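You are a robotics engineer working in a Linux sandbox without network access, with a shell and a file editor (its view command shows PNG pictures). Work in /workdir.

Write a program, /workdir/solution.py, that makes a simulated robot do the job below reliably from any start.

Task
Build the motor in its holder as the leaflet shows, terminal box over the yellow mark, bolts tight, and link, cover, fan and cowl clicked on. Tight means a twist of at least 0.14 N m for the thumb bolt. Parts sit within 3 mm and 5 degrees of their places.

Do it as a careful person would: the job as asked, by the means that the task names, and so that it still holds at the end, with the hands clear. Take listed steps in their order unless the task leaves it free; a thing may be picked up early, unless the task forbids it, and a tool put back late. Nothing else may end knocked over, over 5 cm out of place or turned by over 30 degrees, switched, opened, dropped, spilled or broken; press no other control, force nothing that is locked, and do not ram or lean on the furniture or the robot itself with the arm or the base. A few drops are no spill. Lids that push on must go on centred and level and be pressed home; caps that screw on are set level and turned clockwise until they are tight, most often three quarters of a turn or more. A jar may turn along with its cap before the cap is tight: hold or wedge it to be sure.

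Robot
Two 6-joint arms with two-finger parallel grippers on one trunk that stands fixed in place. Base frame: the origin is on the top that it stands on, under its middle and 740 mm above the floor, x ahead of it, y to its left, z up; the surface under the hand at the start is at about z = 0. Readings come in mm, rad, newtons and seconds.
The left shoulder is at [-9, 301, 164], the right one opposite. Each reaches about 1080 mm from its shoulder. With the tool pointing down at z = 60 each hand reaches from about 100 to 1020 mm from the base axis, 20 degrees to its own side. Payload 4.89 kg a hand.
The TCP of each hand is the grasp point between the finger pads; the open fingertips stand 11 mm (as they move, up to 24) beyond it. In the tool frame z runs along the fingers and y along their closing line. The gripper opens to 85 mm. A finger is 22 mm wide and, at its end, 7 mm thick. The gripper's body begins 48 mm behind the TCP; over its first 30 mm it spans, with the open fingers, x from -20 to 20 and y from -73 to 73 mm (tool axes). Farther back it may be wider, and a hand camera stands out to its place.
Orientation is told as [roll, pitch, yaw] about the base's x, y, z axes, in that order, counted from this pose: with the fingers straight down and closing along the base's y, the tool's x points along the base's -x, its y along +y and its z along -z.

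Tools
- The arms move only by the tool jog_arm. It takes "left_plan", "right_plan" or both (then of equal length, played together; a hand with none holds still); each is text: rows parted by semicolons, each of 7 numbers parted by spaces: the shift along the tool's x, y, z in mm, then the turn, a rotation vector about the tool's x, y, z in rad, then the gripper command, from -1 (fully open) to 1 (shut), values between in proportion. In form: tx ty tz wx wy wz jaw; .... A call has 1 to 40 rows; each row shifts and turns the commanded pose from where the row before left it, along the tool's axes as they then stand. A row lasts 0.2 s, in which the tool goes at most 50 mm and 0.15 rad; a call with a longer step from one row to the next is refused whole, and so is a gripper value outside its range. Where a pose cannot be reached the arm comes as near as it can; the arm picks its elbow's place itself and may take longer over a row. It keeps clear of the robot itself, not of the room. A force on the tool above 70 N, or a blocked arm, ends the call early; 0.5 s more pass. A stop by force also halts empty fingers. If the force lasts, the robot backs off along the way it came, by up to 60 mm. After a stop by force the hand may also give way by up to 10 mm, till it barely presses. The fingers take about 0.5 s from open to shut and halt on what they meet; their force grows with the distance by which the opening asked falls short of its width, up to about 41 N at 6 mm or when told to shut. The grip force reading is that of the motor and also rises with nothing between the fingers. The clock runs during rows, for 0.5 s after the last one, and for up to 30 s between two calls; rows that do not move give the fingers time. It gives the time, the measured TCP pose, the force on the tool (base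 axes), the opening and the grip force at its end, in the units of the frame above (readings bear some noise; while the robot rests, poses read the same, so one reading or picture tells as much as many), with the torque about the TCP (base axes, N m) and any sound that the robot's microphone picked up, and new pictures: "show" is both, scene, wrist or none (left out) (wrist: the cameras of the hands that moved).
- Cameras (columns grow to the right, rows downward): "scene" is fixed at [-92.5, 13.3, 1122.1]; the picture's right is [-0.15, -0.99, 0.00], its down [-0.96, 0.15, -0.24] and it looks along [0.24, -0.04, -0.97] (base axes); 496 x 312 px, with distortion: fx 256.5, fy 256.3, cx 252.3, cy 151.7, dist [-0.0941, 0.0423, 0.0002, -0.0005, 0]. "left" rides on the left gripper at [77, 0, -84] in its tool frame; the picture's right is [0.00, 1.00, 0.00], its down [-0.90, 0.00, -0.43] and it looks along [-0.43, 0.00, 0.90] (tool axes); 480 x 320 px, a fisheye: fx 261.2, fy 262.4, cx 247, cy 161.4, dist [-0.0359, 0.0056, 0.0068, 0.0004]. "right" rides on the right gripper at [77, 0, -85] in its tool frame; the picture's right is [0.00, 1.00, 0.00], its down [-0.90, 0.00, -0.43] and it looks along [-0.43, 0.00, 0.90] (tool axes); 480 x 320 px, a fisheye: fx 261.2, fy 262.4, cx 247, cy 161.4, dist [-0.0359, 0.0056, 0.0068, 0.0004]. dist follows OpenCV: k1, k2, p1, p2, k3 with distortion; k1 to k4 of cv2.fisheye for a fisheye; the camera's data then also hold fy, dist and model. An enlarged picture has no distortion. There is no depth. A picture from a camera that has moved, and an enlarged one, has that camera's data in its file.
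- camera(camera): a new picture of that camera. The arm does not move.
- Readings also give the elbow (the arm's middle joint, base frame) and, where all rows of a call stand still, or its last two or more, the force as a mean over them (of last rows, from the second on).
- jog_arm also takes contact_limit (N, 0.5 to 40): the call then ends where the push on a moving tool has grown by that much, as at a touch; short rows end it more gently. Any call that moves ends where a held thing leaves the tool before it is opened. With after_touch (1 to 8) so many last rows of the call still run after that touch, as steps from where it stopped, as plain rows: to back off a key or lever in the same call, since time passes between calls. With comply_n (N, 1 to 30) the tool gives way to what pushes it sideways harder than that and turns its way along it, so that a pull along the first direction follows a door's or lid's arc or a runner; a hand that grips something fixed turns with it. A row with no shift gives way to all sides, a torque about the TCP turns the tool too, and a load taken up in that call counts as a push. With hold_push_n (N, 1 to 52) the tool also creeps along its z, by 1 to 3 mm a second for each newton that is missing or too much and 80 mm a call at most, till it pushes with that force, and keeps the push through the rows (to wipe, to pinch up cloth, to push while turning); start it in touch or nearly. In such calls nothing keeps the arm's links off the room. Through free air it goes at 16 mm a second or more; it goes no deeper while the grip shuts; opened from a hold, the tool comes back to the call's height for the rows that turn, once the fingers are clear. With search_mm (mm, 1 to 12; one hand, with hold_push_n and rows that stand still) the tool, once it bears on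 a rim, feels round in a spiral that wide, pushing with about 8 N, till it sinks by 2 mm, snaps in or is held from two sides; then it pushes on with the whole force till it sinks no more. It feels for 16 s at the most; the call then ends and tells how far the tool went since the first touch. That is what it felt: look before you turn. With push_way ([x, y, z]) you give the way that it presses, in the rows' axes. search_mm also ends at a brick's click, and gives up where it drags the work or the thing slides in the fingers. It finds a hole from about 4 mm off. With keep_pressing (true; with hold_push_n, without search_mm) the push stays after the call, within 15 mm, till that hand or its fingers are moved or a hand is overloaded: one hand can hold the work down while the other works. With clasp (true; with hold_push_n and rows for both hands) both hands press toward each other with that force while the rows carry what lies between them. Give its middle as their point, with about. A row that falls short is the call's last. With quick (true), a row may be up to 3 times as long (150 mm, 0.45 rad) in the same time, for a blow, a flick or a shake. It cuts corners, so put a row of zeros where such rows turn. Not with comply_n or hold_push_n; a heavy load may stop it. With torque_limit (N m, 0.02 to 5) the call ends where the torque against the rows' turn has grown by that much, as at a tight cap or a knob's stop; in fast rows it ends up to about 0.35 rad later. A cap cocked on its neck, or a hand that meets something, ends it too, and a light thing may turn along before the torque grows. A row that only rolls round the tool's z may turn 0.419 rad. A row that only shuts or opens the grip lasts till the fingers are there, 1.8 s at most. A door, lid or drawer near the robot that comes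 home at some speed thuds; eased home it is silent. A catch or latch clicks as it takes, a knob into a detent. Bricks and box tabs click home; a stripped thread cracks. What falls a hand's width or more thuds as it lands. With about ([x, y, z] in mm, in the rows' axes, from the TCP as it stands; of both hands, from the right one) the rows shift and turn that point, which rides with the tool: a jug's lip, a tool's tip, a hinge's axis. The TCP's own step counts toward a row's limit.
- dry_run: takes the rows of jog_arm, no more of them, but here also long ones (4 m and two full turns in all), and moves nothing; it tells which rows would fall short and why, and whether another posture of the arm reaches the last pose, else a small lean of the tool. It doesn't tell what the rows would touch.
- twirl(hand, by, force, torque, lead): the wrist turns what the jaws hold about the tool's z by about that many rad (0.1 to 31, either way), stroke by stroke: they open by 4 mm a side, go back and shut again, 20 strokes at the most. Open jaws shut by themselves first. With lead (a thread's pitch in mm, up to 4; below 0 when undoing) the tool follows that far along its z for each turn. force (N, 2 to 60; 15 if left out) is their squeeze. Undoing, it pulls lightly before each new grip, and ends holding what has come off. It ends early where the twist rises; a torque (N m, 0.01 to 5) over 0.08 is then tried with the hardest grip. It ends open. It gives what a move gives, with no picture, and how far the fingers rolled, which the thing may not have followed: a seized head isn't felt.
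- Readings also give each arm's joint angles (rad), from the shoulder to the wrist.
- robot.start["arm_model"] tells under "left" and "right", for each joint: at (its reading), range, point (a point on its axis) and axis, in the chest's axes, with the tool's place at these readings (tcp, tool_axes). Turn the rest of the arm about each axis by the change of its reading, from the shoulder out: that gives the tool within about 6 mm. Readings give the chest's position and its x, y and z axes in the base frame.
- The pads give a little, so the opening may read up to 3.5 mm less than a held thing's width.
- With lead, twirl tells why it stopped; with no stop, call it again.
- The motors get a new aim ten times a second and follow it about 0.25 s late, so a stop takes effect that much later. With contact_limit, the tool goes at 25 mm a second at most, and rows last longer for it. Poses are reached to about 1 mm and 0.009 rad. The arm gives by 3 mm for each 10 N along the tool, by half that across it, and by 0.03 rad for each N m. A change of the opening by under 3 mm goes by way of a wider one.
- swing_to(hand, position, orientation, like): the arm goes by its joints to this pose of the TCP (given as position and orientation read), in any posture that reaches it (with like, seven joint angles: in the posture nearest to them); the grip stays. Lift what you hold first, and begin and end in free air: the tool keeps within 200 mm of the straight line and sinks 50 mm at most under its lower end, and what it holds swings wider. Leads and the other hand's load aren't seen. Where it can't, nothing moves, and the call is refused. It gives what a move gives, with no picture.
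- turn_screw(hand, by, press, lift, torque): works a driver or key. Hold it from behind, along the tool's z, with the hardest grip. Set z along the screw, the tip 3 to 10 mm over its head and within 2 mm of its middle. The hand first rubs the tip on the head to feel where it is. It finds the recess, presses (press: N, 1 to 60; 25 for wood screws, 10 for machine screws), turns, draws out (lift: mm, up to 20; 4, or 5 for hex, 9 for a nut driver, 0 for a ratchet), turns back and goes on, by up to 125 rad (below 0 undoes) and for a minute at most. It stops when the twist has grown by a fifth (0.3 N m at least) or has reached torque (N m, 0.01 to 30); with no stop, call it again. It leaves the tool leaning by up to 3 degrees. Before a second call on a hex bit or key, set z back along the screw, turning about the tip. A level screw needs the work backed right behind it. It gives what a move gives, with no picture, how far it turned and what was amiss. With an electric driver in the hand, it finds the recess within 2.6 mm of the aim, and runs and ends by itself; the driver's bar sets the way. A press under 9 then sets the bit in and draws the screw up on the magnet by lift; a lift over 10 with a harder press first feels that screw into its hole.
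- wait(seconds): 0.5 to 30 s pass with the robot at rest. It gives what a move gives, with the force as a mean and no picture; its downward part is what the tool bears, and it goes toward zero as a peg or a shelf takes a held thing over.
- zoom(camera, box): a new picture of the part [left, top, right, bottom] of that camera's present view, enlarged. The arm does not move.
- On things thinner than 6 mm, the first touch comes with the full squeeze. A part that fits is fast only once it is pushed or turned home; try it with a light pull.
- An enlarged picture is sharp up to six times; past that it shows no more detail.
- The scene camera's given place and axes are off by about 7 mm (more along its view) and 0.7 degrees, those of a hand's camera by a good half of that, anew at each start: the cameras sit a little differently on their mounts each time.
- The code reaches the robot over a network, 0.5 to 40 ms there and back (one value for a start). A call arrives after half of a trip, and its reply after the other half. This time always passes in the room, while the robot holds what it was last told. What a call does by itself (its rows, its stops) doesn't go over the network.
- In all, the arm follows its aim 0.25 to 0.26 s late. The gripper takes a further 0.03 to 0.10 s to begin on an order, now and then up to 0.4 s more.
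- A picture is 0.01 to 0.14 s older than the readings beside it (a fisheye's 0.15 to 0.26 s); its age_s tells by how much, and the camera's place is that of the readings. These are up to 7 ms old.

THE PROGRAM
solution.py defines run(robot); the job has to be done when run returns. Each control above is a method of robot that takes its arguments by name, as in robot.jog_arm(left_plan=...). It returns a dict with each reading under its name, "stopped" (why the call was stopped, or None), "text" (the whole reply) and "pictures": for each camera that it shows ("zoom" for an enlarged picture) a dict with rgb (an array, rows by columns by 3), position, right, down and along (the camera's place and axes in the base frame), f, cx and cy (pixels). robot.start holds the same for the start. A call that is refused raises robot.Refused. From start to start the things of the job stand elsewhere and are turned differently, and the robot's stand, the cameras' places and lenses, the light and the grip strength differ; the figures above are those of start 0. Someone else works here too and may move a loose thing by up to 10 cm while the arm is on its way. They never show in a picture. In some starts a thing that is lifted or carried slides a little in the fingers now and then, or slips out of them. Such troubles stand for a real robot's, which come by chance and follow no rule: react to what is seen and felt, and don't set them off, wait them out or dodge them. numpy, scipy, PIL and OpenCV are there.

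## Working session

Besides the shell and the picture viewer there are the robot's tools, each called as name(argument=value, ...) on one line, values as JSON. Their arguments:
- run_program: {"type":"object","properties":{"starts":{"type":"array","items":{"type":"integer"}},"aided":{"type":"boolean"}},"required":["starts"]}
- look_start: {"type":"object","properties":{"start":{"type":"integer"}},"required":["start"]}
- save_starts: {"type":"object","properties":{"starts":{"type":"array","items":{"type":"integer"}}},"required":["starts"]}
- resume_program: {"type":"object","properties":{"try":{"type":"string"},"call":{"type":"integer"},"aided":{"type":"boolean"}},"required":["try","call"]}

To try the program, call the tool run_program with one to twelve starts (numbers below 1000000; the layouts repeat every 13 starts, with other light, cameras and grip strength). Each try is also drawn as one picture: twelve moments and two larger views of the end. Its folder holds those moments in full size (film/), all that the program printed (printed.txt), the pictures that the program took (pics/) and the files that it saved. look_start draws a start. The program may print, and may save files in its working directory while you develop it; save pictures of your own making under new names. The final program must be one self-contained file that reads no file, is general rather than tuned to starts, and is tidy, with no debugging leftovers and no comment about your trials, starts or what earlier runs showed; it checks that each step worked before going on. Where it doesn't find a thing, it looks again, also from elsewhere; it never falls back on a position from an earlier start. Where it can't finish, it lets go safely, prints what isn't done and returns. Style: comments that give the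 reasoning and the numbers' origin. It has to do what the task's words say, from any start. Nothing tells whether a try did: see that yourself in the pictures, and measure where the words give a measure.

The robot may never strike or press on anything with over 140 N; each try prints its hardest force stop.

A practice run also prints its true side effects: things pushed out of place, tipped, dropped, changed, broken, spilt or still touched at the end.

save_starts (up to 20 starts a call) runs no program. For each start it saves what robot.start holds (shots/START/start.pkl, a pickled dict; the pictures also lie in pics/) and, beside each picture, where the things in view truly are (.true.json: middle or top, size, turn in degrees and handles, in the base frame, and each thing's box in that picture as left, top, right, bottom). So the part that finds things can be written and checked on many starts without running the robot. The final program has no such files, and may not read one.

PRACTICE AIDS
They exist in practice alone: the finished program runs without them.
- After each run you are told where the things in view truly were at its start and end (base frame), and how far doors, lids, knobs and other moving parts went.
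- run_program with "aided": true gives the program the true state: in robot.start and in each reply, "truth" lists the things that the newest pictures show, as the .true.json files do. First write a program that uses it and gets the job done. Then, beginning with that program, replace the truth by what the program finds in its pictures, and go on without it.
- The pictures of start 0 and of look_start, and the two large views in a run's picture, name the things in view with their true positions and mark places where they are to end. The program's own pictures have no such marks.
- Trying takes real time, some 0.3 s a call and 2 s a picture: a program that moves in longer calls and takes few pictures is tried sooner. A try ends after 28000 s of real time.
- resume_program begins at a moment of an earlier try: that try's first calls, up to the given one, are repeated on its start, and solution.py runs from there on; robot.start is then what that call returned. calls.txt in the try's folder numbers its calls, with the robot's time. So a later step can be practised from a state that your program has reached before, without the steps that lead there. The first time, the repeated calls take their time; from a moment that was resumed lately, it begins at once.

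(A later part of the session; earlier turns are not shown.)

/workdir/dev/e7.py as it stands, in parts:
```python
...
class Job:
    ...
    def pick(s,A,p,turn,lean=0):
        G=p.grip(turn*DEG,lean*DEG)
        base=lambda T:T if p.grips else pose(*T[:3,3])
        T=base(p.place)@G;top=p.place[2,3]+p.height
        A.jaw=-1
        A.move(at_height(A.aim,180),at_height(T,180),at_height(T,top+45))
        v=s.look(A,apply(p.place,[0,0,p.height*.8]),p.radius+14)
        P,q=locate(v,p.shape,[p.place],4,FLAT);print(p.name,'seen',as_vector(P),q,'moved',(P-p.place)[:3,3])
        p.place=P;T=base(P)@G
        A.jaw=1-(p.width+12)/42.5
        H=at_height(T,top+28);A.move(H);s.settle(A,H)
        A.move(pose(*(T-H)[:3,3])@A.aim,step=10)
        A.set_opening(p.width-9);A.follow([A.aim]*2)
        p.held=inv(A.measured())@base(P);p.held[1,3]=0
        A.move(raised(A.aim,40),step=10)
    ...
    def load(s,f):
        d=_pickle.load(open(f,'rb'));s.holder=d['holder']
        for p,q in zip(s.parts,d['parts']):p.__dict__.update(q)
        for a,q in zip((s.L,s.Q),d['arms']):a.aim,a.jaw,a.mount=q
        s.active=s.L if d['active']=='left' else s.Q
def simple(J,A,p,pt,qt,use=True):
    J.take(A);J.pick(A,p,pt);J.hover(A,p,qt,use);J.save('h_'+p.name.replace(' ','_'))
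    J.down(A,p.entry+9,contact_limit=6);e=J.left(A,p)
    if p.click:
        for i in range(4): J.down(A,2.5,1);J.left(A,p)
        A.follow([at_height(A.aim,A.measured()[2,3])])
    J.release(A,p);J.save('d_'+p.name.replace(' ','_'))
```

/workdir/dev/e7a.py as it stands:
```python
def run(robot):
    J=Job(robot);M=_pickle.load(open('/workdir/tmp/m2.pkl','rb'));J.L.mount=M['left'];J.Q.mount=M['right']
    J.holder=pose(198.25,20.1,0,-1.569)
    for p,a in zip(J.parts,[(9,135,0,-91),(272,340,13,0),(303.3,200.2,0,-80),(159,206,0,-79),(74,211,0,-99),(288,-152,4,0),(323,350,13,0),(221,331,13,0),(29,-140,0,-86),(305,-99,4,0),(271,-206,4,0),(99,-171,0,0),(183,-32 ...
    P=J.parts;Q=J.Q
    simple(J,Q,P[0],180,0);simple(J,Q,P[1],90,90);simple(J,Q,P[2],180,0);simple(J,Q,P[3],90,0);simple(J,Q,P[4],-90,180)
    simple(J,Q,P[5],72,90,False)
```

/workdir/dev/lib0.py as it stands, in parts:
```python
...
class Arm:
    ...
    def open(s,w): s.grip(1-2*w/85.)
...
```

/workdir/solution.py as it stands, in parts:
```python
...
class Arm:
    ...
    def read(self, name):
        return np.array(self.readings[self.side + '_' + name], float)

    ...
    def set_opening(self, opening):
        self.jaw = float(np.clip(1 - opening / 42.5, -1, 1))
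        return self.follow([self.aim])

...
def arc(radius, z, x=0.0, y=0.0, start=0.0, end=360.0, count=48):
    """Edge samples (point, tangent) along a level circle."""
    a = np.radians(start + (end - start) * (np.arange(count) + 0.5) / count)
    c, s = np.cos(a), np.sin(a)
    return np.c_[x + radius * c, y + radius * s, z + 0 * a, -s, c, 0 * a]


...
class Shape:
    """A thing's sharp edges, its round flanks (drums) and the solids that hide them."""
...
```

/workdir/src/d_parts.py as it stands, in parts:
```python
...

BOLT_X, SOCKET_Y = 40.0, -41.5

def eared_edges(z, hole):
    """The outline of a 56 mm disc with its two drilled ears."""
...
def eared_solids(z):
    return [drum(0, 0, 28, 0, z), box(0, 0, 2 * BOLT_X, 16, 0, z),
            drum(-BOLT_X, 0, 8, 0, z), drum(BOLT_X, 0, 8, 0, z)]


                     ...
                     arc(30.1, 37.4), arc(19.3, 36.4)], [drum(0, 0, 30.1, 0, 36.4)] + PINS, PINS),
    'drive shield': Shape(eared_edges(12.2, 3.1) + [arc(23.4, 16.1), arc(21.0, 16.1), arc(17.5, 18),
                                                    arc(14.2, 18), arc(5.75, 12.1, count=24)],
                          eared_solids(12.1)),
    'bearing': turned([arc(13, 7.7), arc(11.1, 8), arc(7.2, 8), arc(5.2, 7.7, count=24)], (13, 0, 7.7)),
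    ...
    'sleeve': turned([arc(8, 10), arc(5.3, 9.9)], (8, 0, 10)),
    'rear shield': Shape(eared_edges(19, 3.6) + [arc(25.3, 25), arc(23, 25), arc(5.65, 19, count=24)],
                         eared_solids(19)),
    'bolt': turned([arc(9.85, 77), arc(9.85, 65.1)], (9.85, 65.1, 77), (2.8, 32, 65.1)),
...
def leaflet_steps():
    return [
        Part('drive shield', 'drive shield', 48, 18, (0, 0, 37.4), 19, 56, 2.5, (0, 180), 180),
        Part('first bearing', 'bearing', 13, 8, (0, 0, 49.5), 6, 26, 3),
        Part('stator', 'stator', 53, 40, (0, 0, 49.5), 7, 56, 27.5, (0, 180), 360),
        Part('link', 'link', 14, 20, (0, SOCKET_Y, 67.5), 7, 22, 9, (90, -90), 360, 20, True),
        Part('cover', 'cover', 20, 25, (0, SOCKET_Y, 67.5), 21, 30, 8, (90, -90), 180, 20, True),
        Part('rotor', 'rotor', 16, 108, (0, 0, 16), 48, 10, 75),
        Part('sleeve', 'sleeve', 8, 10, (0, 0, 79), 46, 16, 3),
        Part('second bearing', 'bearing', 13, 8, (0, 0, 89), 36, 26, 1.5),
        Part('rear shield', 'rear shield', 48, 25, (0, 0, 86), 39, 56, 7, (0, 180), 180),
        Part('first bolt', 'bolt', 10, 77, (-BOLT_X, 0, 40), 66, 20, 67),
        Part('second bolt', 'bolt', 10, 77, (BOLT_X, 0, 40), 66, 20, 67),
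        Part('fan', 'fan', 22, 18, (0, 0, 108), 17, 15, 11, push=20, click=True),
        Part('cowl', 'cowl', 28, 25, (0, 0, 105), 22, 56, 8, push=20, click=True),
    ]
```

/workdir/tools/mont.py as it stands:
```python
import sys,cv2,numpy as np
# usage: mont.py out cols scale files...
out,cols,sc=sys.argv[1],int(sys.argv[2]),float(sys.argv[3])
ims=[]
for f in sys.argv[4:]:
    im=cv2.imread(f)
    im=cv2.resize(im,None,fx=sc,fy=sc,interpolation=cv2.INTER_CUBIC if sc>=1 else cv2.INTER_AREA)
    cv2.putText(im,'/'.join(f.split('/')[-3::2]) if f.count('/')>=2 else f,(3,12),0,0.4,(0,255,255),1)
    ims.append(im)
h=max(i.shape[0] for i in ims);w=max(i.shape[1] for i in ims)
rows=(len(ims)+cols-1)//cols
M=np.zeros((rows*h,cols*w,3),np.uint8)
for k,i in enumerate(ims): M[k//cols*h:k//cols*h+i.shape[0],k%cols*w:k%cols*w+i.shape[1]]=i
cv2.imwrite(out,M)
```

```bash
cd /workdir && cat runs/010_start1/out.txt | cut -c1-250; ls runs/010_start1 runs/010_start1/film runs/009_start1 start0/pics pics tmp; cat shots/1/pics/*scene.true.json | head -60
```

```text
   #1 1s jog_a l [559.4, 43.1, 399.4] [0.0, 0.0, 0.0] F [-0.1, 0.0, -0.2] T [0.02, 0.01, 0.0] w 85.2 0.0  
   #2 4s jog_a l [117.3, 140.4, 620.0] [0.004, -0.002, -0.873] F [0.1, -1.0, 0.0] T [-0.01, 0.02, -0.01] w 85.2 0.2  
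   #3 7s jog_a l [-106.8, 247.4, 621.0] [0.0, 0.002, -1.747] F [0.4, -0.2, -0.3] T [0.0, 0.01, 0.01] w 85.2 0.0  
   #4 8s jog_a r [484.2, -388.5, 399.5] [-0.004, -0.002, 0.0] F [0.0, -0.6, 0.1] T [-0.01, 0.01, -0.01] w 85.2 0.0  
   #5 12s jog_a r [220.2, -0.8, 202.1] [0.004, 0.002, 1.569] F [0.0, -0.4, -0.6] T [-0.03, 0.0, 0.01] w 85.2 0.0  
   #6 15s jog_a r [9.0, 135.4, 138.0] [-0.003, -0.003, 1.559] F [0.1, 0.8, 0.5] T [0.01, -0.02, -0.01] w 85.2 0.0  right hand out of reach, approached as far as the arm can: row 10 (row 10: the arm would meet the robot's body; short by 35.0 mm and 0.
real time 14 cpu 0
pics:

runs/009_start1:
calls.txt
film
film.png
log.pkl
out.txt
pics
printed.txt
solution.py

runs/010_start1:
calls.txt
film
film.png
log.pkl
out.txt
pics
printed.txt
solution.py

runs/010_start1/film:
00_0s.png
01_0s.png
02_7s.png
03_7s.png
04_7s.png
05_7s.png
06_12s.png
07_12s.png
08_12s.png
09_12s.png
10_15s.png
11_15s.png

start0/pics:
000_left.json
000_left.png
000_right.json
000_right.png
000_scene.json
000_scene.png

tmp:
a.png
b.png
c.png
m1.pkl
m2.pkl
t.py
t2.py
{"time_s": 0.0, "things": [{"name": "drive shield", "centre": [9.0, 135.0, 9.0], "size": [96.0, 56.0, 18.0], "yaw": -91.0, "tilt": 0, "foot_top_z": [0.0, 18.0], "box": [194, 191, 216, 203]}, {"name": "ball bearing", "centre": [221.0, 331.0, 17.0], "size": [26.0, 26.0, 8.0], "yaw": -79.0, "tilt": 0, "foot_top_z": [13.0, 21.0], "box": [168, 144, 174, 150]}, {"name": "small stator", "centre": [291.0, 198.0, 20.0], "size": [96.0, 81.0, 40.0], "yaw": -80.0, "tilt": 0, "foot_top_z": [0.0, 40.0], "box": [190, 126, 212, 144]}, {"name": "rotor", "centre": [288.0, -152.0, 58.0], "size": [32.0, 32.0, 108.0], "yaw": -108.0, "tilt": 0, "foot_top_z": [4.0, 112.0], "box": [271, 136, 279, 145]}, {"name": "spacer sleeve",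 "centre": [323.0, 350.0, 18.0], "size": [16.0, 16.0, 10.0], "yaw": -79.0, "tilt": 0, "foot_top_z": [13.0, 23.0]}, {"name": "ball bearing", "centre": [272.0, 340.0, 17.0], "size": [26.0, 26.0, 8.0], "yaw": -79.0, "tilt": 0, "foot_top_z": [13.0, 21.0]}, {"name": "rear shield", "centre": [29.0, -140.0, 13.0], "size": [96.0, 56.0, 25.0], "yaw": -86.0, "tilt": 0, "foot_top_z": [0.0, 25.0], "box": [257, 192, 278, 205]}, {"name": "thumb bolt", "centre": [305.0, -99.0, 42.0], "size": [20.0, 20.0, 77.0], "yaw": -108.0, "tilt": 0, "foot_top_z": [4.0, 81.0]}, {"name": "thumb bolt", "centre": [271.0, -206.0, 42.0], "size": [20.0, 20.0, 77.0], "yaw": -108.0, "tilt": 0, "foot_top_z": [4.0, 81.0]}, {"name": "delta link", "centre": [159.0, 206.0, 10.0], "size": [22.0, 16.0, 20.0], "yaw": -79.0, "tilt": 0, "foot_top_z": [0.0, 20.0]}, {"name": "terminal cover", "centre": [74.0, 211.0, 13.0], "size": [30.0, 24.0, 25.0], "yaw": -99.0, "tilt": 0, "foot_top_z": [0.0, 25.0], "box": [187, 177, 195, 185]}, {"name": "fan", "centre": [99.0, -171.0, 9.0], "size": [43.0, 43.0, 18.0], "yaw": -93.0, "tilt": 0, "foot_top_z": [0.0, 18.0], "box": [271, 179, 280, 189]}, {"name": "fan cowl", "centre": [183.0, -325.0, 13.0], "size": [56.0, 56.0, 25.0], "yaw": -63.0, "tilt": 0, "foot_top_z": [0.0, 25.0]}, {"name": "leaflet", "centre": [508.0, 61.0, 133.0], "size": [420.0, 193.0, 265.0], "yaw": -96.0, "tilt": 0, "foot_top_z": [0.0, 265.0], "box": [184, 47, 285, 124]}, {"name": "safety goggles", "centre": [528.0, -440.0, 37.0], "size": [164.0, 159.0, 76.0], "yaw": -105.0, "tilt": 1, "foot_top_z": [-1.0, 76.0], "box": [319, 87, 355, 119]}, {"name": "drilled block", "centre": [288.0, -152.0, 17.0], "size": [150.0, 50.0, 34.0], "yaw": -108.0, "tilt": 0, "foot_top_z": [0.0, 34.0], "box": [258, 132, 292, 155]}]}
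```

View /workdir/start0/pics/000_scene.png

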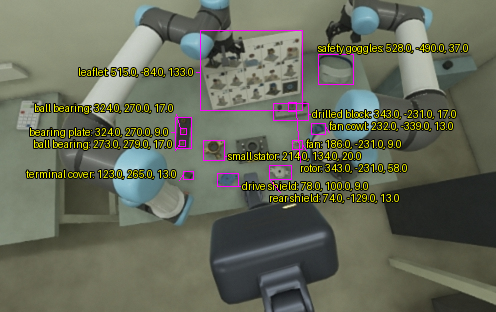

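View /workdir/runs/010_start1/film.png

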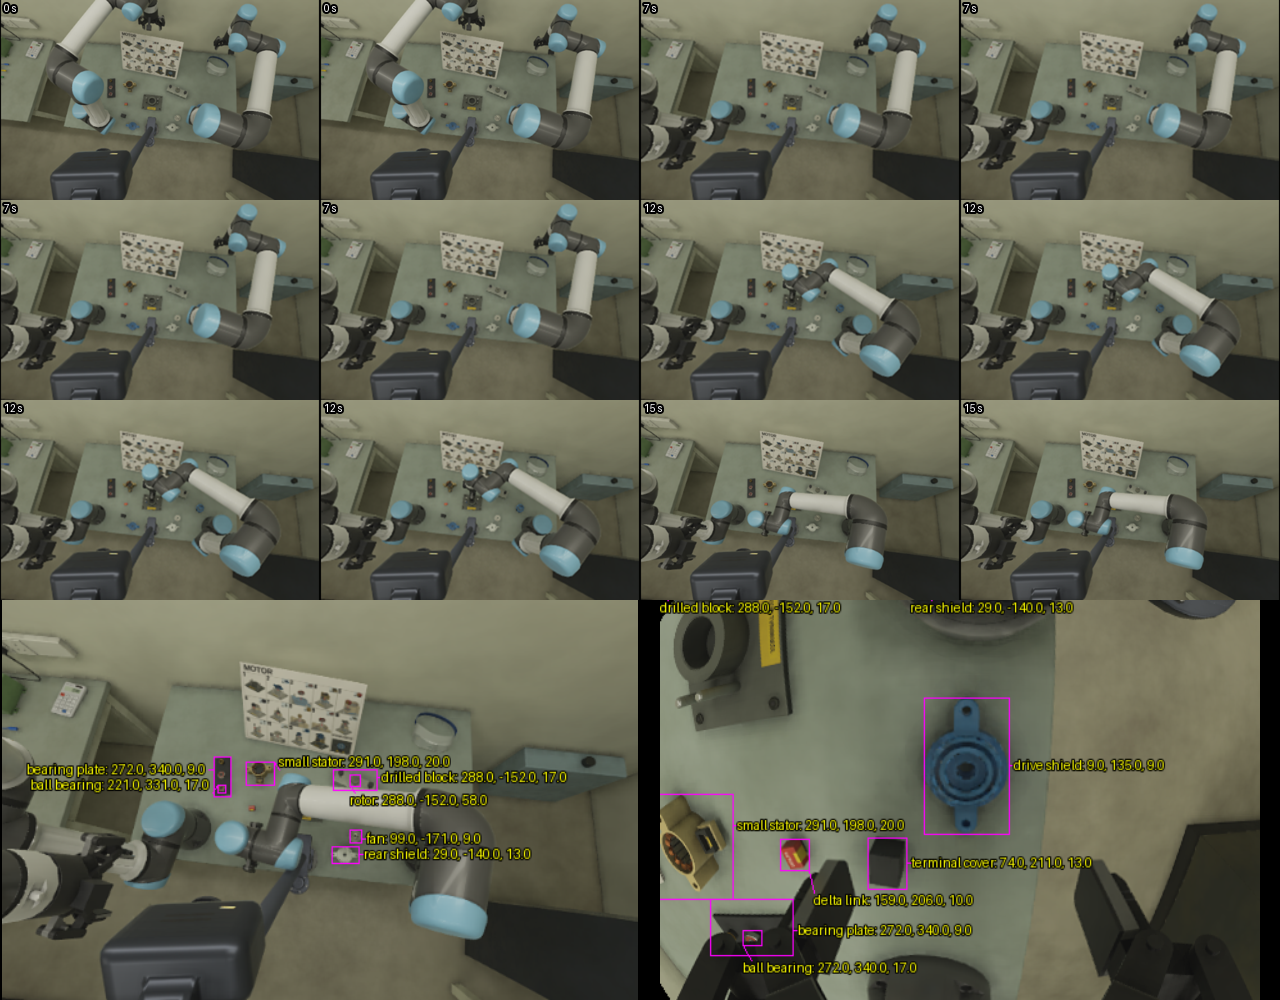

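```bash
cd /workdir && python3 - <<'E'
import json,glob
for s in range(13):
    th={}
    for f in glob.glob(f'shots/{s}/pics/*.true.json'):
        for t in json.load(open(f))['things']:
            th[(t['name'],tuple(t['centre']))]=t
    print(s,'; '.join('%s %d,%d,%d'%(t['name'].split()[-1][:4] if 'shield' not in t['name'] else t['name'][:4],*t['centre'][:2],t['yaw']) for k,t in sorted(th.items())))
E
grep -v "^   #" runs/00[2-9]*/printed.txt | cut -c1-200 | head -60
```

```text
0 bear 273,279,-101; bear 324,270,-101; plat 324,270,-101; bloc 343,-231,-91; driv 78,100,-81; fan 186,-231,-96; cowl 232,-339,-60; leaf 515,-84,-87; rear 74,-129,-110; roto 343,-231,-91; gogg 528,-490,-105; stat 214,134,-71; slee 375,260,-101; cove 123,265,-126; bolt 342,-287,-91; bolt 344,-175,-91
1 bear 221,331,-79; bear 272,340,-79; link 159,206,-79; bloc 288,-152,-108; driv 9,135,-91; fan 99,-171,-93; cowl 183,-325,-63; leaf 508,61,-96; rear 29,-140,-86; roto 288,-152,-108; gogg 528,-440,-105; stat 291,198,-80; slee 323,350,-79; cove 74,211,-99; bolt 271,-206,-108; bolt 305,-99,-108
2 bear 280,269,-75; bear 330,282,-75; link 123,303,-51; driv 5,111,-87; fan 131,-174,-76; cowl 239,-375,-94; leaf 514,-26,-92; rear 28,-182,-113; roto 306,-216,-106; gogg 528,-490,-105; stat 187,140,-55; slee 381,295,-75; cove 144,248,-73; bolt 290,-270,-106; bolt 322,-162,-106
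3 bear 228,260,-95; bear 279,255,-95; link 63,248,-93; bloc 324,-218,-99; driv 33,140,-96; fan 168,-205,-108; cowl 214,-317,-56; leaf 512,2,-96; roto 324,-218,-99; gogg 528,-490,-105; stat 214,134,-64; slee 331,251,-95; cove 124,221,-78; bolt 315,-273,-99; bolt 333,-163,-99
4 bear 222,240,-85; bear 274,244,-85; link 11,184,-48; bloc 351,-135,-64; driv 99,143,-77; fan 205,-178,-74; cowl 133,-292,-92; leaf 531,-22,-89; rear 20,-174,-86; roto 351,-135,-64; gogg 528,-490,-105; stat 280,119,-76; slee 326,249,-85; cove 39,249,-82; bolt 327,-85,-64; bolt 376,-186,-64
5 bear 249,248,-66; bear 297,269,-66; link 18,145,-103; bloc 253,-204,-76; driv 115,101,-64; fan 156,-214,-54; cowl 175,-349,-61; leaf 478,-57,-77; rear 36,-200,-78; roto 253,-204,-76; gogg 528,-490,-105; stat 247,118,-85; slee 344,290,-66; cove 115,259,-86; bolt 239,-150,-76; bolt 266,-258,-76
6 bear 191,340,-87; bear 243,342,-87; link 118,203,-104; bloc 347,-92,-82; driv 25,166,-109; fan 120,-172,-127; cowl 234,-317,-89; leaf 504,-1,-88; rear 13,-171,-104; roto 348,-92,-82; gogg 528,-440,-105; stat 207,181,-73; slee 295,345,-87; bolt 340,-36,-82; bolt 355,-147,-82
7 bear 201,392,-89; bear 253,393,-89; link 137,254,-60; bloc 279,-54,-127; driv 66,153,-70; fan 155,-147,-65; cowl 183,-267,-121; leaf 478,138,-94; rear 59,-111,-109; roto 279,-54,-127; gogg 528,-390,-105; stat 218,221,-72; slee 305,395,-89; cove 126,304,-78; bolt 246,-99,-127; bolt 313,-9,-127
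8 bear 249,363,-91; bear 301,362,-91; plat 301,362,-91; bloc 284,-159,-117; driv 174,227,-109; fan 174,-66,-84; cowl 33,-235,-78; leaf 497,1,-86; rear 77,-121,-99; roto 284,-159,-117; gogg 528,-390,-105; stat 290,256,-92; slee 353,361,-91; cove 18,219,-85; bolt 259,-209,-117; bolt 309,-109,-117
9 bear 139,275,-77; bear 189,287,-77; link 9,221,-59; bloc 332,-167,-83; driv 7,135,-43; fan 230,-125,-121; cowl 185,-346,-84; leaf 481,-10,-91; rear 2,-144,-119; roto 332,-167,-83; gogg 478,-490,-105; stat 231,137,-104; slee 240,298,-77; cove 148,124,-66; bolt 325,-112,-83; bolt 338,-223,-83
10 bear 223,299,-81; bear 274,307,-81; link 17,166,-84; bloc 281,-251,-115; driv 150,128,-66; fan 135,-173,-67; cowl 90,-287,-88; leaf 508,-43,-88; rear 25,-142,-122; roto 281,-251,-115; gogg 528,-490,-105; stat 265,162,-82; slee 325,315,-81; cove 148,220,-105; bolt 257,-301,-115; bolt 305,-200,-115
11 bear 35,-178,95; bear 87,-173,95; link 216,-212,104; driv 258,-54,126; fan 160,277,120; cowl 228,441,111; rear 286,276,73; roto 4,207,83; stat 114,-50,99; slee -17,-183,95; cove 209,-164,93; bolt -3,151,83; bolt 11,262,83
12 bear 270,216,-72; bear 319,232,-72; plat 319,232,-72; bloc 268,-234,-83; driv 35,127,-66; fan 166,-213,-103; cowl 66,-247,-66; leaf 459,-98,-96; rear 14,-116,-106; roto 268,-234,-83; gogg 528,-490,-105; stat 172,156,-95; slee 369,248,-72; cove 162,267,-123; bolt 261,-179,-83; bolt 275,-290,-83
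runs/003_start1/printed.txt:{'position': array([ -62.7,  -92.9, 1116.8]), 'right': array([ 0.1068, -0.9943,  0.    ]), 'down': array([-0.9616, -0.1033, -0.2543]), 'along': array([ 0.2529,  0.0272, -0.
runs/003_start1/printed.txt:{'position': array([ -62.7,  -92.9, 1116.8]), 'right': array([ 0.1068, -0.9943,  0.    ]), 'down': array([-0.9616, -0.1033, -0.2543]), 'along': array([ 0.2529,  0.0272, -0.
runs/003_start1/printed.txt:{'position': array([ -62.7,  -92.9, 1116.8]), 'right': array([ 0.1068, -0.9943,  0.    ]), 'down': array([-0.9616, -0.1033, -0.2543]), 'along': array([ 0.2529,  0.0272, -0.
runs/003_start1/printed.txt:{'position': array([ -62.7,  -92.9, 1116.8]), 'right': array([ 0.1068, -0.9943,  0.    ]), 'down': array([-0.9616, -0.1033, -0.2543]), 'along': array([ 0.2529,  0.0272, -0.
runs/003_start1/printed.txt:{'position': array([ -62.7,  -92.9, 1116.8]), 'right': array([ 0.1068, -0.9943,  0.    ]), 'down': array([-0.9616, -0.1033, -0.2543]), 'along': array([ 0.2529,  0.0272, -0.
runs/003_start1/printed.txt:{'position': array([ -62.7,  -92.9, 1116.8]), 'right': array([ 0.1068, -0.9943,  0.    ]), 'down': array([-0.9616, -0.1033, -0.2543]), 'along': array([ 0.2529,  0.0272, -0.
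runs/003_start1/printed.txt:{'position': array([ -62.7,  -92.9, 1116.8]), 'right': array([ 0.1068, -0.9943,  0.    ]), 'down': array([-0.9616, -0.1033, -0.2543]), 'along': array([ 0.2529,  0.0272, -0.
runs/003_start1/printed.txt:{'position': array([ -62.7,  -92.9, 1116.8]), 'right': array([ 0.1068, -0.9943,  0.    ]), 'down': array([-0.9616, -0.1033, -0.2543]), 'along': array([ 0.2529,  0.0272, -0.
runs/003_start1/printed.txt:{'position': array([ -62.7,  -92.9, 1116.8]), 'right': array([ 0.1068, -0.9943,  0.    ]), 'down': array([-0.9616, -0.1033, -0.2543]), 'along': array([ 0.2529,  0.0272, -0.
runs/003_start1/printed.txt:{'position': array([ -62.7,  -92.9, 1116.8]), 'right': array([ 0.1068, -0.9943,  0.    ]), 'down': array([-0.9616, -0.1033, -0.2543]), 'along': array([ 0.2529,  0.0272, -0.
runs/003_start1/printed.txt:{'position': array([ -62.7,  -92.9, 1116.8]), 'right': array([ 0.1068, -0.9943,  0.    ]), 'down': array([-0.9616, -0.1033, -0.2543]), 'along': array([ 0.2529,  0.0272, -0.
runs/003_start1/printed.txt:7.73 times; it has an f, cx and cy of its own
runs/004_start1/printed.txt:/workdir/runs/004_start1 [{'name': 'drive shield', 'centre': [9.0, 135.0, 9.0], 'size': [96.0, 56.0, 18.0], 'yaw': -91.0, 'tilt': 0, 'foot_top_z': [0.0, 18.0]}, {'name': 'b
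runs/004_start1/printed.txt:1 left go [300  60 350] err [-0.5  1.1  0.1] [ 0.    -0.003  0.   ] F [0.4 0.3 0.1] w 85.2 None left joints allow a turn about the tool's z of: [3.665, -2.269]
runs/004_start1/printed.txt:taken dict_keys(['stopped', 'text', 'taken', 'truth', 'pictures'])
runs/004_start1/printed.txt:3 left go [230  60 300] err [-0.5 -2.1  0. ] [ 0.002  0.002 -0.002] F [-0.2 -0.3  0.9] w 85.2 None left joints allow a turn about the tool's z of: [2.269, -3.84]
runs/004_start1/printed.txt:[229.6  58.  300. ] [-0.003  0.002 -1.569]
runs/004_start1/printed.txt:[229.6  58.  300. ] [-0.003  0.002 -1.569]
runs/004_start1/printed.txt:[229.6  58.  300. ] [-0.003  0.002 -1.569]
runs/004_start1/printed.txt:{'stopped': None, 'text': "left hand would fall short: row 4 (row 4: the arm would meet the robot's body; short by 11.0 mm and 0.0 rad; no clear posture reaches the last po
runs/004_start1/printed.txt:9 left go [170   0 140] err [-0.8  0.2  1.6] [0.005 0.002 0.002] F [-0.6 -0.7 -0.5] w 85.2 None left joints allow a turn about the tool's z of: [2.443, -3.491]
runs/004_start1/printed.txt:[{'name': 'drive shield', 'centre': [9.0, 135.0, 9.0], 'size': [96.0, 56.0, 18.0], 'yaw': -91.0, 'tilt': 0, 'foot_top_z': [0.0, 18.0]}, {'name': 'ball bearing', 'centre': [
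runs/004_start1/printed.txt:11 left go [170   0 140] err [ 0.2  0.5 -0.1] [-0.005  0.002  0.002] F [ 1.2  1.1 -0.2] w 85.2 None left joints allow a turn about the tool's z of: [2.443, -3.491]
runs/004_start1/printed.txt:2.29 times; it has an f, cx and cy of its own dict_keys(['stopped', 'text', '2.29 times; it has an f, cx and cy of its own', 'truth', 'pictures'])
runs/004_start1/printed.txt:13 left go [170   0 140] err [ 1.1  0.6 -1.3] [-0.005 -0.004 -0.006] F [-0.1  0.6 -0.2] w 85.2 None left joints allow a turn about the tool's z of: [0.873, -5.061]
runs/004_start1/printed.txt:15 left go [170   0 140] err [-0.5  0.2  0.1] [ 0.007 -0.003 -0.   ] F [-0.2  0.2  0.3] w 85.2 None left joints allow a turn about the tool's z of: [2.443, -3.491]
runs/004_start1/printed.txt:17 left go [170   0 140] err [ 0.4  0.3 -0.8] [-0.002  0.003 -0.001] F [-0.2  1.1  0. ] w 85.2 None left joints allow a turn about the tool's z of: [4.014, -1.92]
runs/004_start1/printed.txt:19 left go [170   0 140] err [-0.4 -0.1  0.8] [-0.003 -0.     0.   ] F [-0.7 -0.5  0.8] w 85.2 None left joints allow a turn about the tool's z of: [5.585, -0.349]
runs/005_start1/printed.txt:1 left go [300  60 350] err [-0.2  1.5 -0.1] [ 0.    -0.002  0.   ] F [-0.1  0.  -0.2] w 85.2 None left joints allow a turn about the tool's z of: [3.665, -2.269]
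runs/005_start1/printed.txt:2 left go [200   0 140] err [-1.  -2.8  0.5] [ 0.  0. -0.] F [-0.1 -0.9  0. ] w 85.2 None left joints allow a turn about the tool's z of: [2.443, -3.665]
runs/005_start1/printed.txt:[0, 0, 0, 0, 0, 0] 5.8 [199.2  -2.6 140.6] [-0.002 -0.002 -1.567] [ 0.8 -0.6 -0.6] [ 0.946 -0.023  0.     2.147  2.126  1.569 -0.623]
runs/005_start1/printed.txt:[0, 0, 0, 0, 0, 0] 7.3 [199.2  -2.6 140.7] [-0.002 -0.002 -1.567] [-0.2  0.1 -0.5] [ 0.946 -0.023  0.     2.147  2.126  1.569 -0.623]
runs/005_start1/printed.txt:[0.2, 0, 0, 0, 0, 0] 8.0 [199.1  -1.5 140.9] [-0.002 -0.002 -1.567] [-0.3  0.3  0.8] [ 0.944 -0.024  0.     2.15   2.126  1.569 -0.623]
runs/005_start1/printed.txt:[0.2, 0, 0, 0, 0, 0] 8.8 [199.1  -1.6 140.9] [-0.002 -0.002 -1.567] [-0.1 -0.5  0.6] [ 0.944 -0.024  0.     2.15   2.126  1.569 -0.623]
runs/005_start1/printed.txt:[0.2, 0, 0, 0, 0, 0] 9.5 [199.   -0.6 140.7] [-0.002 -0.002 -1.567] [0.8 0.5 0.2] [ 0.942 -0.028  0.     2.152  2.126  1.569 -0.625]
runs/005_start1/printed.txt:[0.2, 0, 0, 0, 0, 0] 10.2 [198.9  -0.6 140.7] [-0.002 -0.002 -1.567] [-0.6 -0.8 -0.4] [ 0.942 -0.028  0.     2.152  2.126  1.569 -0.625]
runs/005_start1/printed.txt:[0.2, 0, 0, 0, 0, 0] 11.0 [198.9  -0.6 140.7] [-0.002 -0.002 -1.567] [-0.6 -0.8 -0.8] [ 0.942 -0.028  0.     2.152  2.126  1.569 -0.625]
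runs/005_start1/printed.txt:[-1, 0, 0, 0, 0, 0] 11.7 [198.9  -0.6 140.7] [-0.002 -0.002 -1.567] [-0.1  0.5  0. ] [ 0.942 -0.028  0.     2.152  2.126  1.569 -0.625]
runs/005_start1/printed.txt:[0, 1, 0, 0, 0, 0] 12.4 [200.1  -1.7 140.7] [-0.002 -0.002 -1.567] [-0.1 -0.1 -0.2] [ 0.942 -0.024  0.     2.149  2.126  1.569 -0.625]
runs/005_start1/printed.txt:[0, -1, 0, 0, 0, 0] 13.2 [198.8  -1.6 140.6] [ 0.    -0.002 -1.567] [-0.3  0.1 -0.2] [ 0.944 -0.024  0.     2.15   2.126  1.569 -0.623]
runs/005_start1/printed.txt:[0, 0, 1, 0, 0, 0] 13.9 [200.1  -1.5 139. ] [-0.002 -0.002 -1.567] [0.3 0.1 0.1] [ 0.942 -0.021  0.     2.152  2.131  1.569 -0.627]
runs/005_start1/printed.txt:[0, 0, -1, 0, 0, 0] 14.7 [200.1  -1.4 140. ] [ 0.    -0.002 -1.567] [-0.1 -0.2 -0.9] [ 0.942 -0.023  0.     2.15   2.128  1.569 -0.625]
runs/005_start1/printed.txt:[0, 0, 20, 0, 0, 0] 15.4 [199.3  -1.1 120.8] [-0.002 -0.002 -1.567] [-0.5  0.  -0.9] [ 0.944  0.005  0.     2.18   2.187  1.569 -0.625]
runs/005_start1/printed.txt:[0, 0, -20, 0, 0, 0] 16.1 [199.9  -0.9 140.8] [ 0.    -0.003 -1.567] [ 0.9  0.7 -0.3] [ 0.942 -0.026  0.     2.15   2.128  1.569 -0.627]
runs/005_start1/printed.txt:[0, 0, 20, 0, 0, 0] 16.9 [198.9  -1.3 120.7] [-0.002 -0.002 -1.567] [ 0.4 -0.1  0.1] [ 0.944  0.007  0.     2.18   2.187  1.569 -0.623]
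runs/005_start1/printed.txt:[0, 0, -20, 0, 0, 0] 17.6 [198.6  -0.6 140. ] [ 0.    -0.003 -1.567] [-0.6 -0.9 -1.6] [ 0.944 -0.028  0.     2.154  2.128  1.569 -0.625]
runs/005_start1/printed.txt:[30, 0, 0, 0, 0, 0] 18.3 [198.5  29.9 140.4] [-0.002 -0.005 -1.567] [-0.8  0.2  0. ] [ 0.897 -0.103  0.     2.224  2.124  1.566 -0.67 ]
runs/005_start1/printed.txt:[-30, 0, 0, 0, 0, 0] 19.1 [198.5  -2.  141. ] [ 0.     0.002 -1.567] [ 0.2 -0.3 -1.1] [ 0.948 -0.024  0.     2.147  2.122  1.571 -0.621]
runs/005_start1/printed.txt:[0, 30, 0, 0, 0, 0] 19.8 [228.4  -1.8 141. ] [-0.004 -0.002 -1.567] [0.2 0.4 0.5] [ 8.900e-01  2.000e-03  0.000e+00  2.122e+00  2.122e+00  1.567e+00
runs/005_start1/printed.txt: -6.790e-01]
runs/005_start1/printed.txt:[0, -30, 0, 0, 0, 0] 20.5 [198.8  -1.9 140.7] [ 0.002 -0.002 -1.568] [-0.9 -0.8 -0.4] [ 0.946 -0.024  0.     2.15   2.128  1.571 -0.621]
runs/005_start1/printed.txt:[0, 0, 0, 0.01, 0, 0] 21.3 [199.3  -1.9 140.8] [-0.008 -0.004 -1.567] [ 0.2 -0.5  0.7] [ 0.941 -0.024  0.     2.147  2.121  1.562 -0.627]
runs/005_start1/printed.txt:[0, 0, 0, -0.01, 0, 0] 22.0 [198.9  -2.  140.7] [ 0.    -0.002 -1.568] [0.  0.2 0.3] [ 0.946 -0.024  0.     2.149  2.126  1.569 -0.623]
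runs/005_start1/printed.txt:[0, 0, 0, 0, 0, 0.4] 22.8 [198.8  -1.9 139.9] [ 0.    -0.002 -1.977] [0.5 0.6 0.5] [ 0.946 -0.023  0.     2.15   2.128  1.569 -1.033]
runs/005_start1/printed.txt:[0, 0, 0, 0, 0, -0.4] 23.6 [198.5  -1.1 139.6] [ 0.    -0.002 -1.571] [-0.4  0.  -0.5] [ 0.944 -0.024  0.     2.152  2.129  1.569 -0.627]
runs/005_start1/printed.txt:[0, 0, 0, 0, 0, 0] 25.1 [198.8  -1.  140.5] [ 0.    -0.002 -1.571] [ 0.2 -0.2  0.5] [ 0.944 -0.026  0.     2.152  2.128  1.569 -0.627]
runs/005_start1/printed.txt:28 left grip -0.5 [198.8  -1.  140.4] F [ 0.4  0.5 -0.6] w 64.3 0.0 None left joints allow a turn about the tool's z of: [2.443, -3.665]
runs/005_start1/printed.txt:30 left grip 0 [198.8  -1.  140.4] F [ 0.   0.4 -1. ] w 42.4 0.0 None left joints allow a turn about the tool's z of: [2.443, -3.665]
runs/005_start1/printed.txt:32 left grip 0.5 [198.8  -1.  140.3] F [-0.1  0.2 -0.3] w 21.4 0.0 None left joints allow a turn about the tool's z of: [2.443, -3.665]
runs/005_start1/printed.txt:34 left grip 0.8 [198.8  -1.  140.3] F [ 0.7 -0.5 -0.1] w 8.7 0.1 None left joints allow a turn about the tool's z of: [2.443, -3.665]
```

```bash
cd /workdir && python3 - <<'E'
s=open('src/d_parts.py').read()
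s=s.replace("BOLT_X, SOCKET_Y = 40.0, -41.5","BOLT_X, SOCKET_Y = 40.0, -41.2")
s=s.replace("""Shape(eared_edges(12.2, 3.1) + [arc(23.4, 16.1), arc(21.0, 16.1), arc(17.5, 18),
                                                    arc(14.2, 18), arc(5.75, 12.1, count=24)],
                          eared_solids(12.1))""","""Shape(eared_edges(13.1, 3.05) + [arc(23.3, 16.3), arc(21.0, 16.3), arc(17.5, 18),
                                                     arc(14.25, 18), arc(5.73, 12.4, count=24)],
                          eared_solids(12.4))""")
s=s.replace("""eared_edges(19, 3.6) + [arc(25.3, 25), arc(23, 25), arc(5.65, 19, count=24)],
                         eared_solids(19))""","""eared_edges(19.9, 3.4) + [arc(25.2, 25), arc(23.5, 25), arc(5.65, 20, count=24)],
                         eared_solids(19.9))""")
s=s.replace("49.5)","50.5)").replace("67.5)","68.5)")
open('src/d_parts.py','w').write(s)
s=open('dev/e7a.py').read()
s=s.replace("simple(J,Q,P[0],180,0);","simple(J,J.L,P[0],0,0);")
open('dev/e7a.py','w').write(s)
E
cat src/*.py dev/e7.py dev/e7a.py dev/dbg.py > solution.py
```

```text
(no output)
```

run_program(starts=[1], aided=true)

```text
start 1: the program crashed; ended at 70 s after 45 calls; force stops 0; side effects: motor bearing2 on the floor; picture: runs/011_start1/film.png
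truly, at the start (base frame, mm): drive shield middle [9.0, 135.0, 9.0], turned -91.0 degrees; ball bearing middle [221.0, 331.0, 17.0], turned -79.0 degrees; small stator middle [291.0, 198.0, 20.0], turned -80.0 degrees; rotor middle [288.0, -152.0, 58.0], turned -108.0 degrees; spacer sleeve middle [323.0, 350.0, 18.0], turned -79.0 degrees; ball bearing middle [272.0, 340.0, 17.0], turned -79.0 degrees; rear shield middle [29.0, -140.0, 13.0], turned -86.0 degrees; thumb bolt middle [305.0, -99.0, 42.0], turned -108.0 degrees; thumb bolt middle [271.0, -206.0, 42.0], turned -108.0 degrees; delta link middle [159.0, 206.0, 10.0], turned -79.0 degrees; terminal cover middle [74.0, 211.0, 13.0], turned -99.0 degrees; fan middle [99.0, -171.0, 9.0], turned -93.0 degrees; fan cowl middle [183.0, -325.0, 13.0], turned -63.0 degrees; leaflet middle [508.0, 61.0, 133.0], turned -96.0 degrees; safety goggles middle [528.0, -440.0, 37.0], turned -105.0 degrees; drilled block middle [288.0, -152.0, 17.0], turned -108.0 degrees
truly, at the end (base frame, mm): drive shield middle [198.0, 20.0, 43.0], turned -90.0 degrees; ball bearing middle [221.0, 331.0, 17.0], turned -79.0 degrees; small stator middle [291.0, 198.0, 20.0], turned -80.0 degrees; rotor middle [288.0, -152.0, 58.0], turned -108.0 degrees; spacer sleeve middle [323.0, 350.0, 18.0], turned -79.0 degrees; ball bearing middle [101.0, 98.0, 13.0], turned 59.0 degrees; rear shield middle [29.0, -140.0, 13.0], turned -86.0 degrees; thumb bolt middle [305.0, -99.0, 42.0], turned -108.0 degrees; thumb bolt middle [271.0, -206.0, 42.0], turned -108.0 degrees; delta link middle [135.0, 193.0, 10.0], turned -85.0 degrees; terminal cover middle [74.0, 211.0, 13.0], turned -99.0 degrees; fan cowl middle [183.0, -325.0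, 13.0], turned -63.0 degrees; bearing plate middle [272.0, 340.0, 9.0], turned -79.0 degrees; leaflet middle [508.0, 61.0, 133.0], turned -96.0 degrees; drilled block middle [288.0, -152.0, 17.0], turned -108.0 degrees
drive shield off seat [ 0.31 -0.13 -1.08]
drive shield result 0.8262692054233979 [ 0.25  0.04 33.84  0.1  -0.42 -0.07]
truth [('drive shield', [198.0, 20.0, 43.0], [34.0, 52.0], 0)]
SAVED d_drive_shield 29
first bearing seen [271.74 340.01  13.     0.    -0.    -0.  ] 0.755252657695811 moved [-0.26  0.01  0.  ]
real time 79 cpu 1

Traceback (most recent call last):
  File "solution.py", line 714, in run
    try: _run(_Rec(robot))
         ~~~~^^^^^^^^^^^^^
  File "solution.py", line 683, in run
    simple(J,J.L,P[0],0,0);simple(J,Q,P[1],90,90);simple(J,Q,P[2],180,0);simple(J,Q,P[3],90,0);simple(J,Q,P[4],-90,180)
                           ~~~~~~^^^^^^^^^^^^^^^^
  File "solution.py", line 672, in simple
    J.take(A);J.pick(A,p,pt);J.hover(A,p,qt,use);J.save('h_'+p.name.replace(' ','_'))
                             ~~~~~~~^^^^^^^^^^^^
  File "solution.py", line 649, in hover
    A.move(at_height(A.aim,z),at_height(T,z),T)
    ~~~~~~^^^^^^^^^^^^^^^^^^^^^^^^^^^^^^^^^^^^^
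  File "solution.py", line 231, in move
    raise Trouble('the %s arm did not get there: %s' % (self.side, reply['stopped']))
<run_path>.Trouble: the right arm did not get there: stopped in row 7 (right hand): the held thing left the tool; the commanded pose is now the measured one
```

```bash
cd /workdir && sed 's/jog_a //; s/, /,/g' runs/011_start1/out.txt | cut -c1-200 | sed -n '7,60p'; python3 tools/mont.py tmp/a.png 4 0.7 runs/011_start1/pics/*.png
```

```text
   #7 zoom {'camera': 'left','box': [145,75,349,280]}
drive shield seen [  9.13 134.5   -0.    -0.    -0.    -1.59] 0.7789679128068534 moved [ 0.13 -0.5  -0.  ]
   #8 16s l [9.6,134.6,45.5] [0.0,0.0,-1.594] F [0.5,-0.1,1.0] T [0.01,-0.03,-0.03] w 68.2 0.1  
   #9 17s l [8.6,134.5,46.2] [0.0,0.0,-1.594] F [-0.6,0.2,0.0] T [0.0,0.03,-0.01] w 68.2 0.0  
   #10 18s l [8.6,134.4,46.2] [0.0,0.0,-1.594] F [-0.1,0.6,-0.2] T [0.02,0.0,-0.02] w 68.2 0.1  
   #11 19s l [9.6,134.5,46.3] [0.0,0.0,-1.594] F [-0.3,-0.8,-0.3] T [0.02,-0.01,0.0] w 68.2 0.0  
   #12 20s l [9.1,134.3,46.0] [0.0,0.0,-1.594] F [-0.1,0.0,0.2] T [0.0,0.02,0.0] w 68.2 0.0  
   #13 22s l [9.0,134.1,21.5] [0.0,0.0,-1.594] F [0.6,0.0,-0.7] T [0.03,-0.01,0.04] w 68.2 0.0  
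   #14 23s l [9.0,134.1,21.5] [0.002,0.0,-1.594] F [-0.1,0.4,0.85] T [-0.01,0.01,-0.05] w 56.0 22.1  
   #15 24s l [9.0,134.1,21.5] [0.002,0.0,-1.594] F [-0.13,-0.1,0.19] T [0.01,0.0,0.01] w 56.0 22.7  
   #16 25s l [8.8,134.6,62.0] [0.0,0.0,-1.594] F [-0.1,0.1,-1.3] T [-0.04,0.01,0.03] w 56.0 22.4  
   #17 29s l [199.2,20.7,91.6] [0.003,-0.004,-1.571] F [-0.9,-1.6,-1.4] T [0.05,0.02,0.01] w 56.0 27.6  
   #18 zoom {'camera': 'left','box': [131,100,364,320]}
drive shield in hand 0.7729889406265775 shift [0.46 0.06 0.19] rot [-0.01 -0.16 -0.04]
   #19 30s l [198.6,19.3,83.1] [0.002,0.005,-1.571] F [-0.5,-0.2,-1.8] T [-0.01,0.0,0.0] w 56.0 28.0  
   #20 31s l [197.5,19.0,81.7] [0.002,0.005,-1.571] F [-0.4,0.1,-0.7] T [0.0,-0.05,-0.01] w 56.0 27.5  
   #21 32s l [197.6,19.7,82.8] [0.002,0.005,-1.571] F [0.9,-0.1,-1.0] T [-0.02,0.01,0.01] w 56.0 27.8  
   #22 33s l [199.2,19.3,81.9] [0.002,0.005,-1.571] F [-0.1,-0.1,-0.5] T [-0.02,-0.01,-0.02] w 56.0 27.0  
   #23 34s l [197.7,19.0,82.1] [0.002,0.005,-1.571] F [-1.0,0.4,-0.6] T [0.03,-0.02,0.0] w 56.0 27.4  
   #24 35s l [197.7,19.0,81.6] [0.002,0.005,-1.571] F [1.0,0.4,-1.0] T [-0.01,0.04,-0.02] w 56.0 27.2  
SAVED h_drive_shield 24
   #25 40s l [198.5,19.0,58.0] [0.0,0.005,-1.571] F [-0.5,0.3,0.5] T [0.01,0.07,0.0] w 56.0 27.9 {'contact_limit': 6} stopped in row 22 (left hand): the force on the tool changed by as much as was ask
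drive shield off seat [ 0.31 -0.13 -1.08]
   #26 41s l [198.5,19.0,58.0] [0.0,0.005,-1.571] F [0.02,-0.02,-0.18] T [0.01,-0.02,-0.02] w 66.0 0.0  
   #27 42s l [198.3,19.8,104.9] [0.002,0.003,-1.571] F [-0.2,-0.3,0.0] T [0.02,0.0,-0.01] w 66.4 0.0  
   #28 43s l [198.2,19.8,104.9] [0.002,0.003,-1.571] F [0.16,-0.11,-0.23] T [0.05,0.04,0.01] w 85.0 0.1  
   #29 zoom {'camera': 'left','box': [152,77,344,269]}
drive shield result 0.8262692054233979 [ 0.25  0.04 33.84  0.1  -0.42 -0.07]
truth [('drive shield',[198.0,20.0,43.0],[34.0,52.0],0)]
SAVED d_drive_shield 29
   #30 46s l [196.1,20.8,399.9] [0.002,0.003,-1.571] F [-0.2,0.0,-0.3] T [0.01,-0.02,-0.01] w 85.0 0.0  
   #31 48s l [115.5,143.6,620.6] [0.001,-0.002,-0.874] F [-0.1,0.1,0.3] T [0.0,0.0,0.0] w 85.0 0.1  
   #32 50s l [-107.3,248.7,620.7] [0.005,-0.002,-1.747] F [-0.8,-0.6,0.6] T [0.0,0.0,0.02] w 85.0 0.0  
   #33 53s r [119.1,-145.3,620.1] [-0.002,-0.002,0.869] F [0.1,-0.2,0.0] T [-0.01,0.0,-0.01] w 85.2 0.1  
   #34 56s r [222.6,-1.5,203.6] [0.002,-0.002,1.571] F [-0.2,0.2,0.4] T [0.02,-0.02,-0.02] w 85.2 0.0  
   #35 59s r [272.6,342.3,67.2] [0.002,-0.004,1.571] F [0.2,-1.0,0.8] T [-0.01,0.0,0.01] w 85.2 0.0  
   #36 zoom {'camera': 'right','box': [197,132,292,228]}
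first bearing seen [271.74 340.01  13.     0.    -0.    -0.  ] 0.755252657695811 moved [-0.26  0.01  0.  ]
   #37 60s r [272.9,340.6,50.2] [0.002,-0.004,1.571] F [0.4,-0.2,-1.2] T [0.01,0.01,0.01] w 38.4 0.2  
   #38 61s r [273.0,339.7,49.4] [0.002,-0.004,1.571] F [-0.4,-0.1,0.1] T [0.01,-0.01,0.02] w 38.4 0.0  
   #39 62s r [271.7,339.5,49.7] [0.002,-0.004,1.571] F [0.1,0.1,-0.5] T [-0.01,0.03,0.01] w 38.4 0.1  
   #40 64s r [271.7,340.1,49.6] [0.002,-0.004,1.571] F [-0.5,-0.1,0.6] T [0.01,0.02,-0.03] w 38.4 0.0  
   #41 64s r [271.9,340.1,40.6] [0.002,-0.004,1.571] F [-0.1,0.3,0.1] T [0.03,0.01,0.0] w 38.4 0.1  
   #42 65s r [272.0,339.2,40.6] [0.002,-0.004,1.571] F [0.02,-0.29,0.2] T [0.01,0.04,0.01] w 25.7 22.2  
   #43 66s r [272.0,339.2,40.6] [0.002,-0.004,1.571] F [-0.1,-0.32,0.21] T [0.01,0.0,-0.02] w 25.7 22.1  
   #44 68s r [272.7,340.1,81.2] [0.002,-0.004,1.571] F [-0.2,0.4,-0.4] T [-0.01,0.01,-0.01] w 25.7 22.3  
   #45 70s r [246.3,221.9,156.7] [0.002,-0.012,1.571] F [-0.4,0.6,0.5] T [0.02,-0.01,0.02] w 16.5 0.1  heard: thud | stopped in row 7 (right hand): the held thing left the tool; the commanded pose is 
real time 79 cpu 1
```

View /workdir/tmp/a.png

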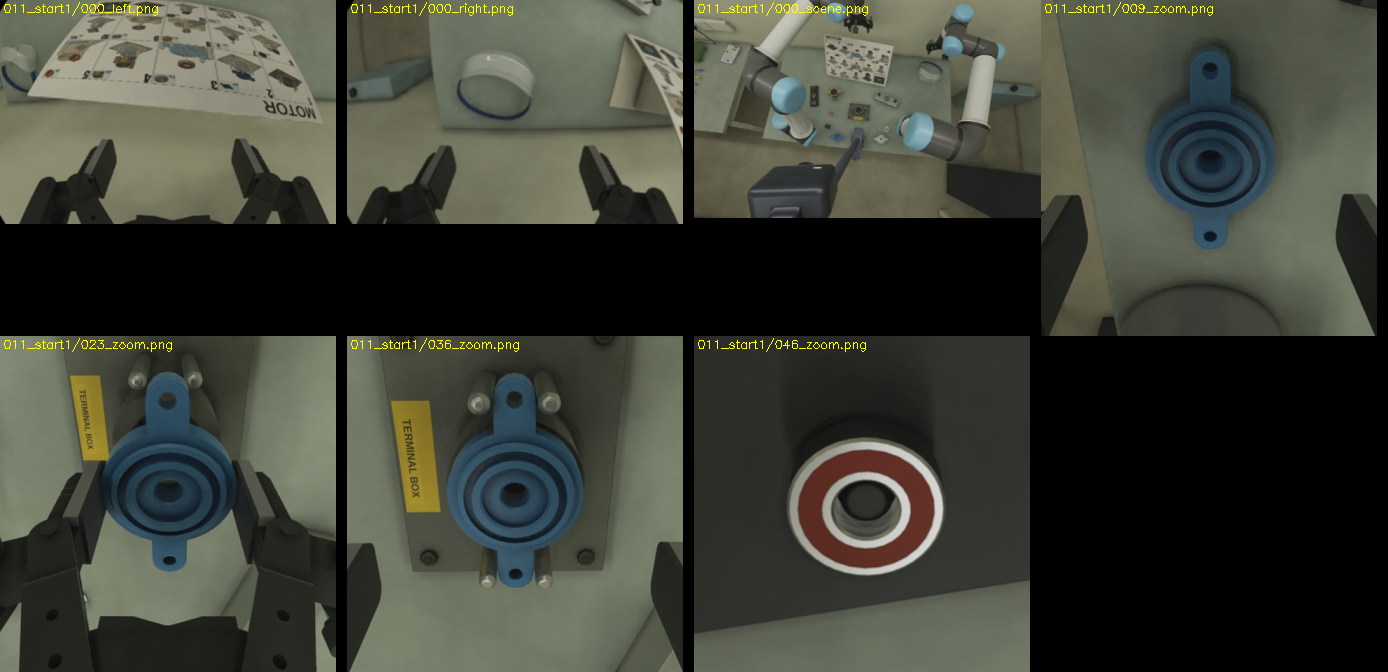

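```bash
cd /workdir && python3 - <<'E'
s=open('src/d_parts.py').read()
s=s.replace("(0, 0, 37.4), 19, 56, 2.5","(0, 0, 34), 22, 56, 4.5").replace("50.5), 6, 26, 3)","47), 6, 26, 0.5)").replace("50.5)","47)").replace("68.5)","65)").replace("(0, 0, 16), 48","(0, 0, 13), 48")
open('src/d_parts.py','w').write(s)
s=open('dev/e7.py').read()
s=s.replace("A.set_opening(p.width-9)","A.set_opening(0)")
open('dev/e7.py','w').write(s)
E
cat > dev/e7b.py <<'E'
def run(robot):
    J=Job(robot);J.load('/workdir/runs/011_start1/d_drive_shield.pkl')
    P=J.parts;Q=J.Q
    simple(J,Q,P[1],90,90);simple(J,Q,P[2],180,0)
    for t in robot.truth: print(t['name'],t['centre'],t['yaw'])
E
cat src/*.py dev/e7.py dev/e7b.py dev/dbg.py > solution.py
```

```text
(no output)
```

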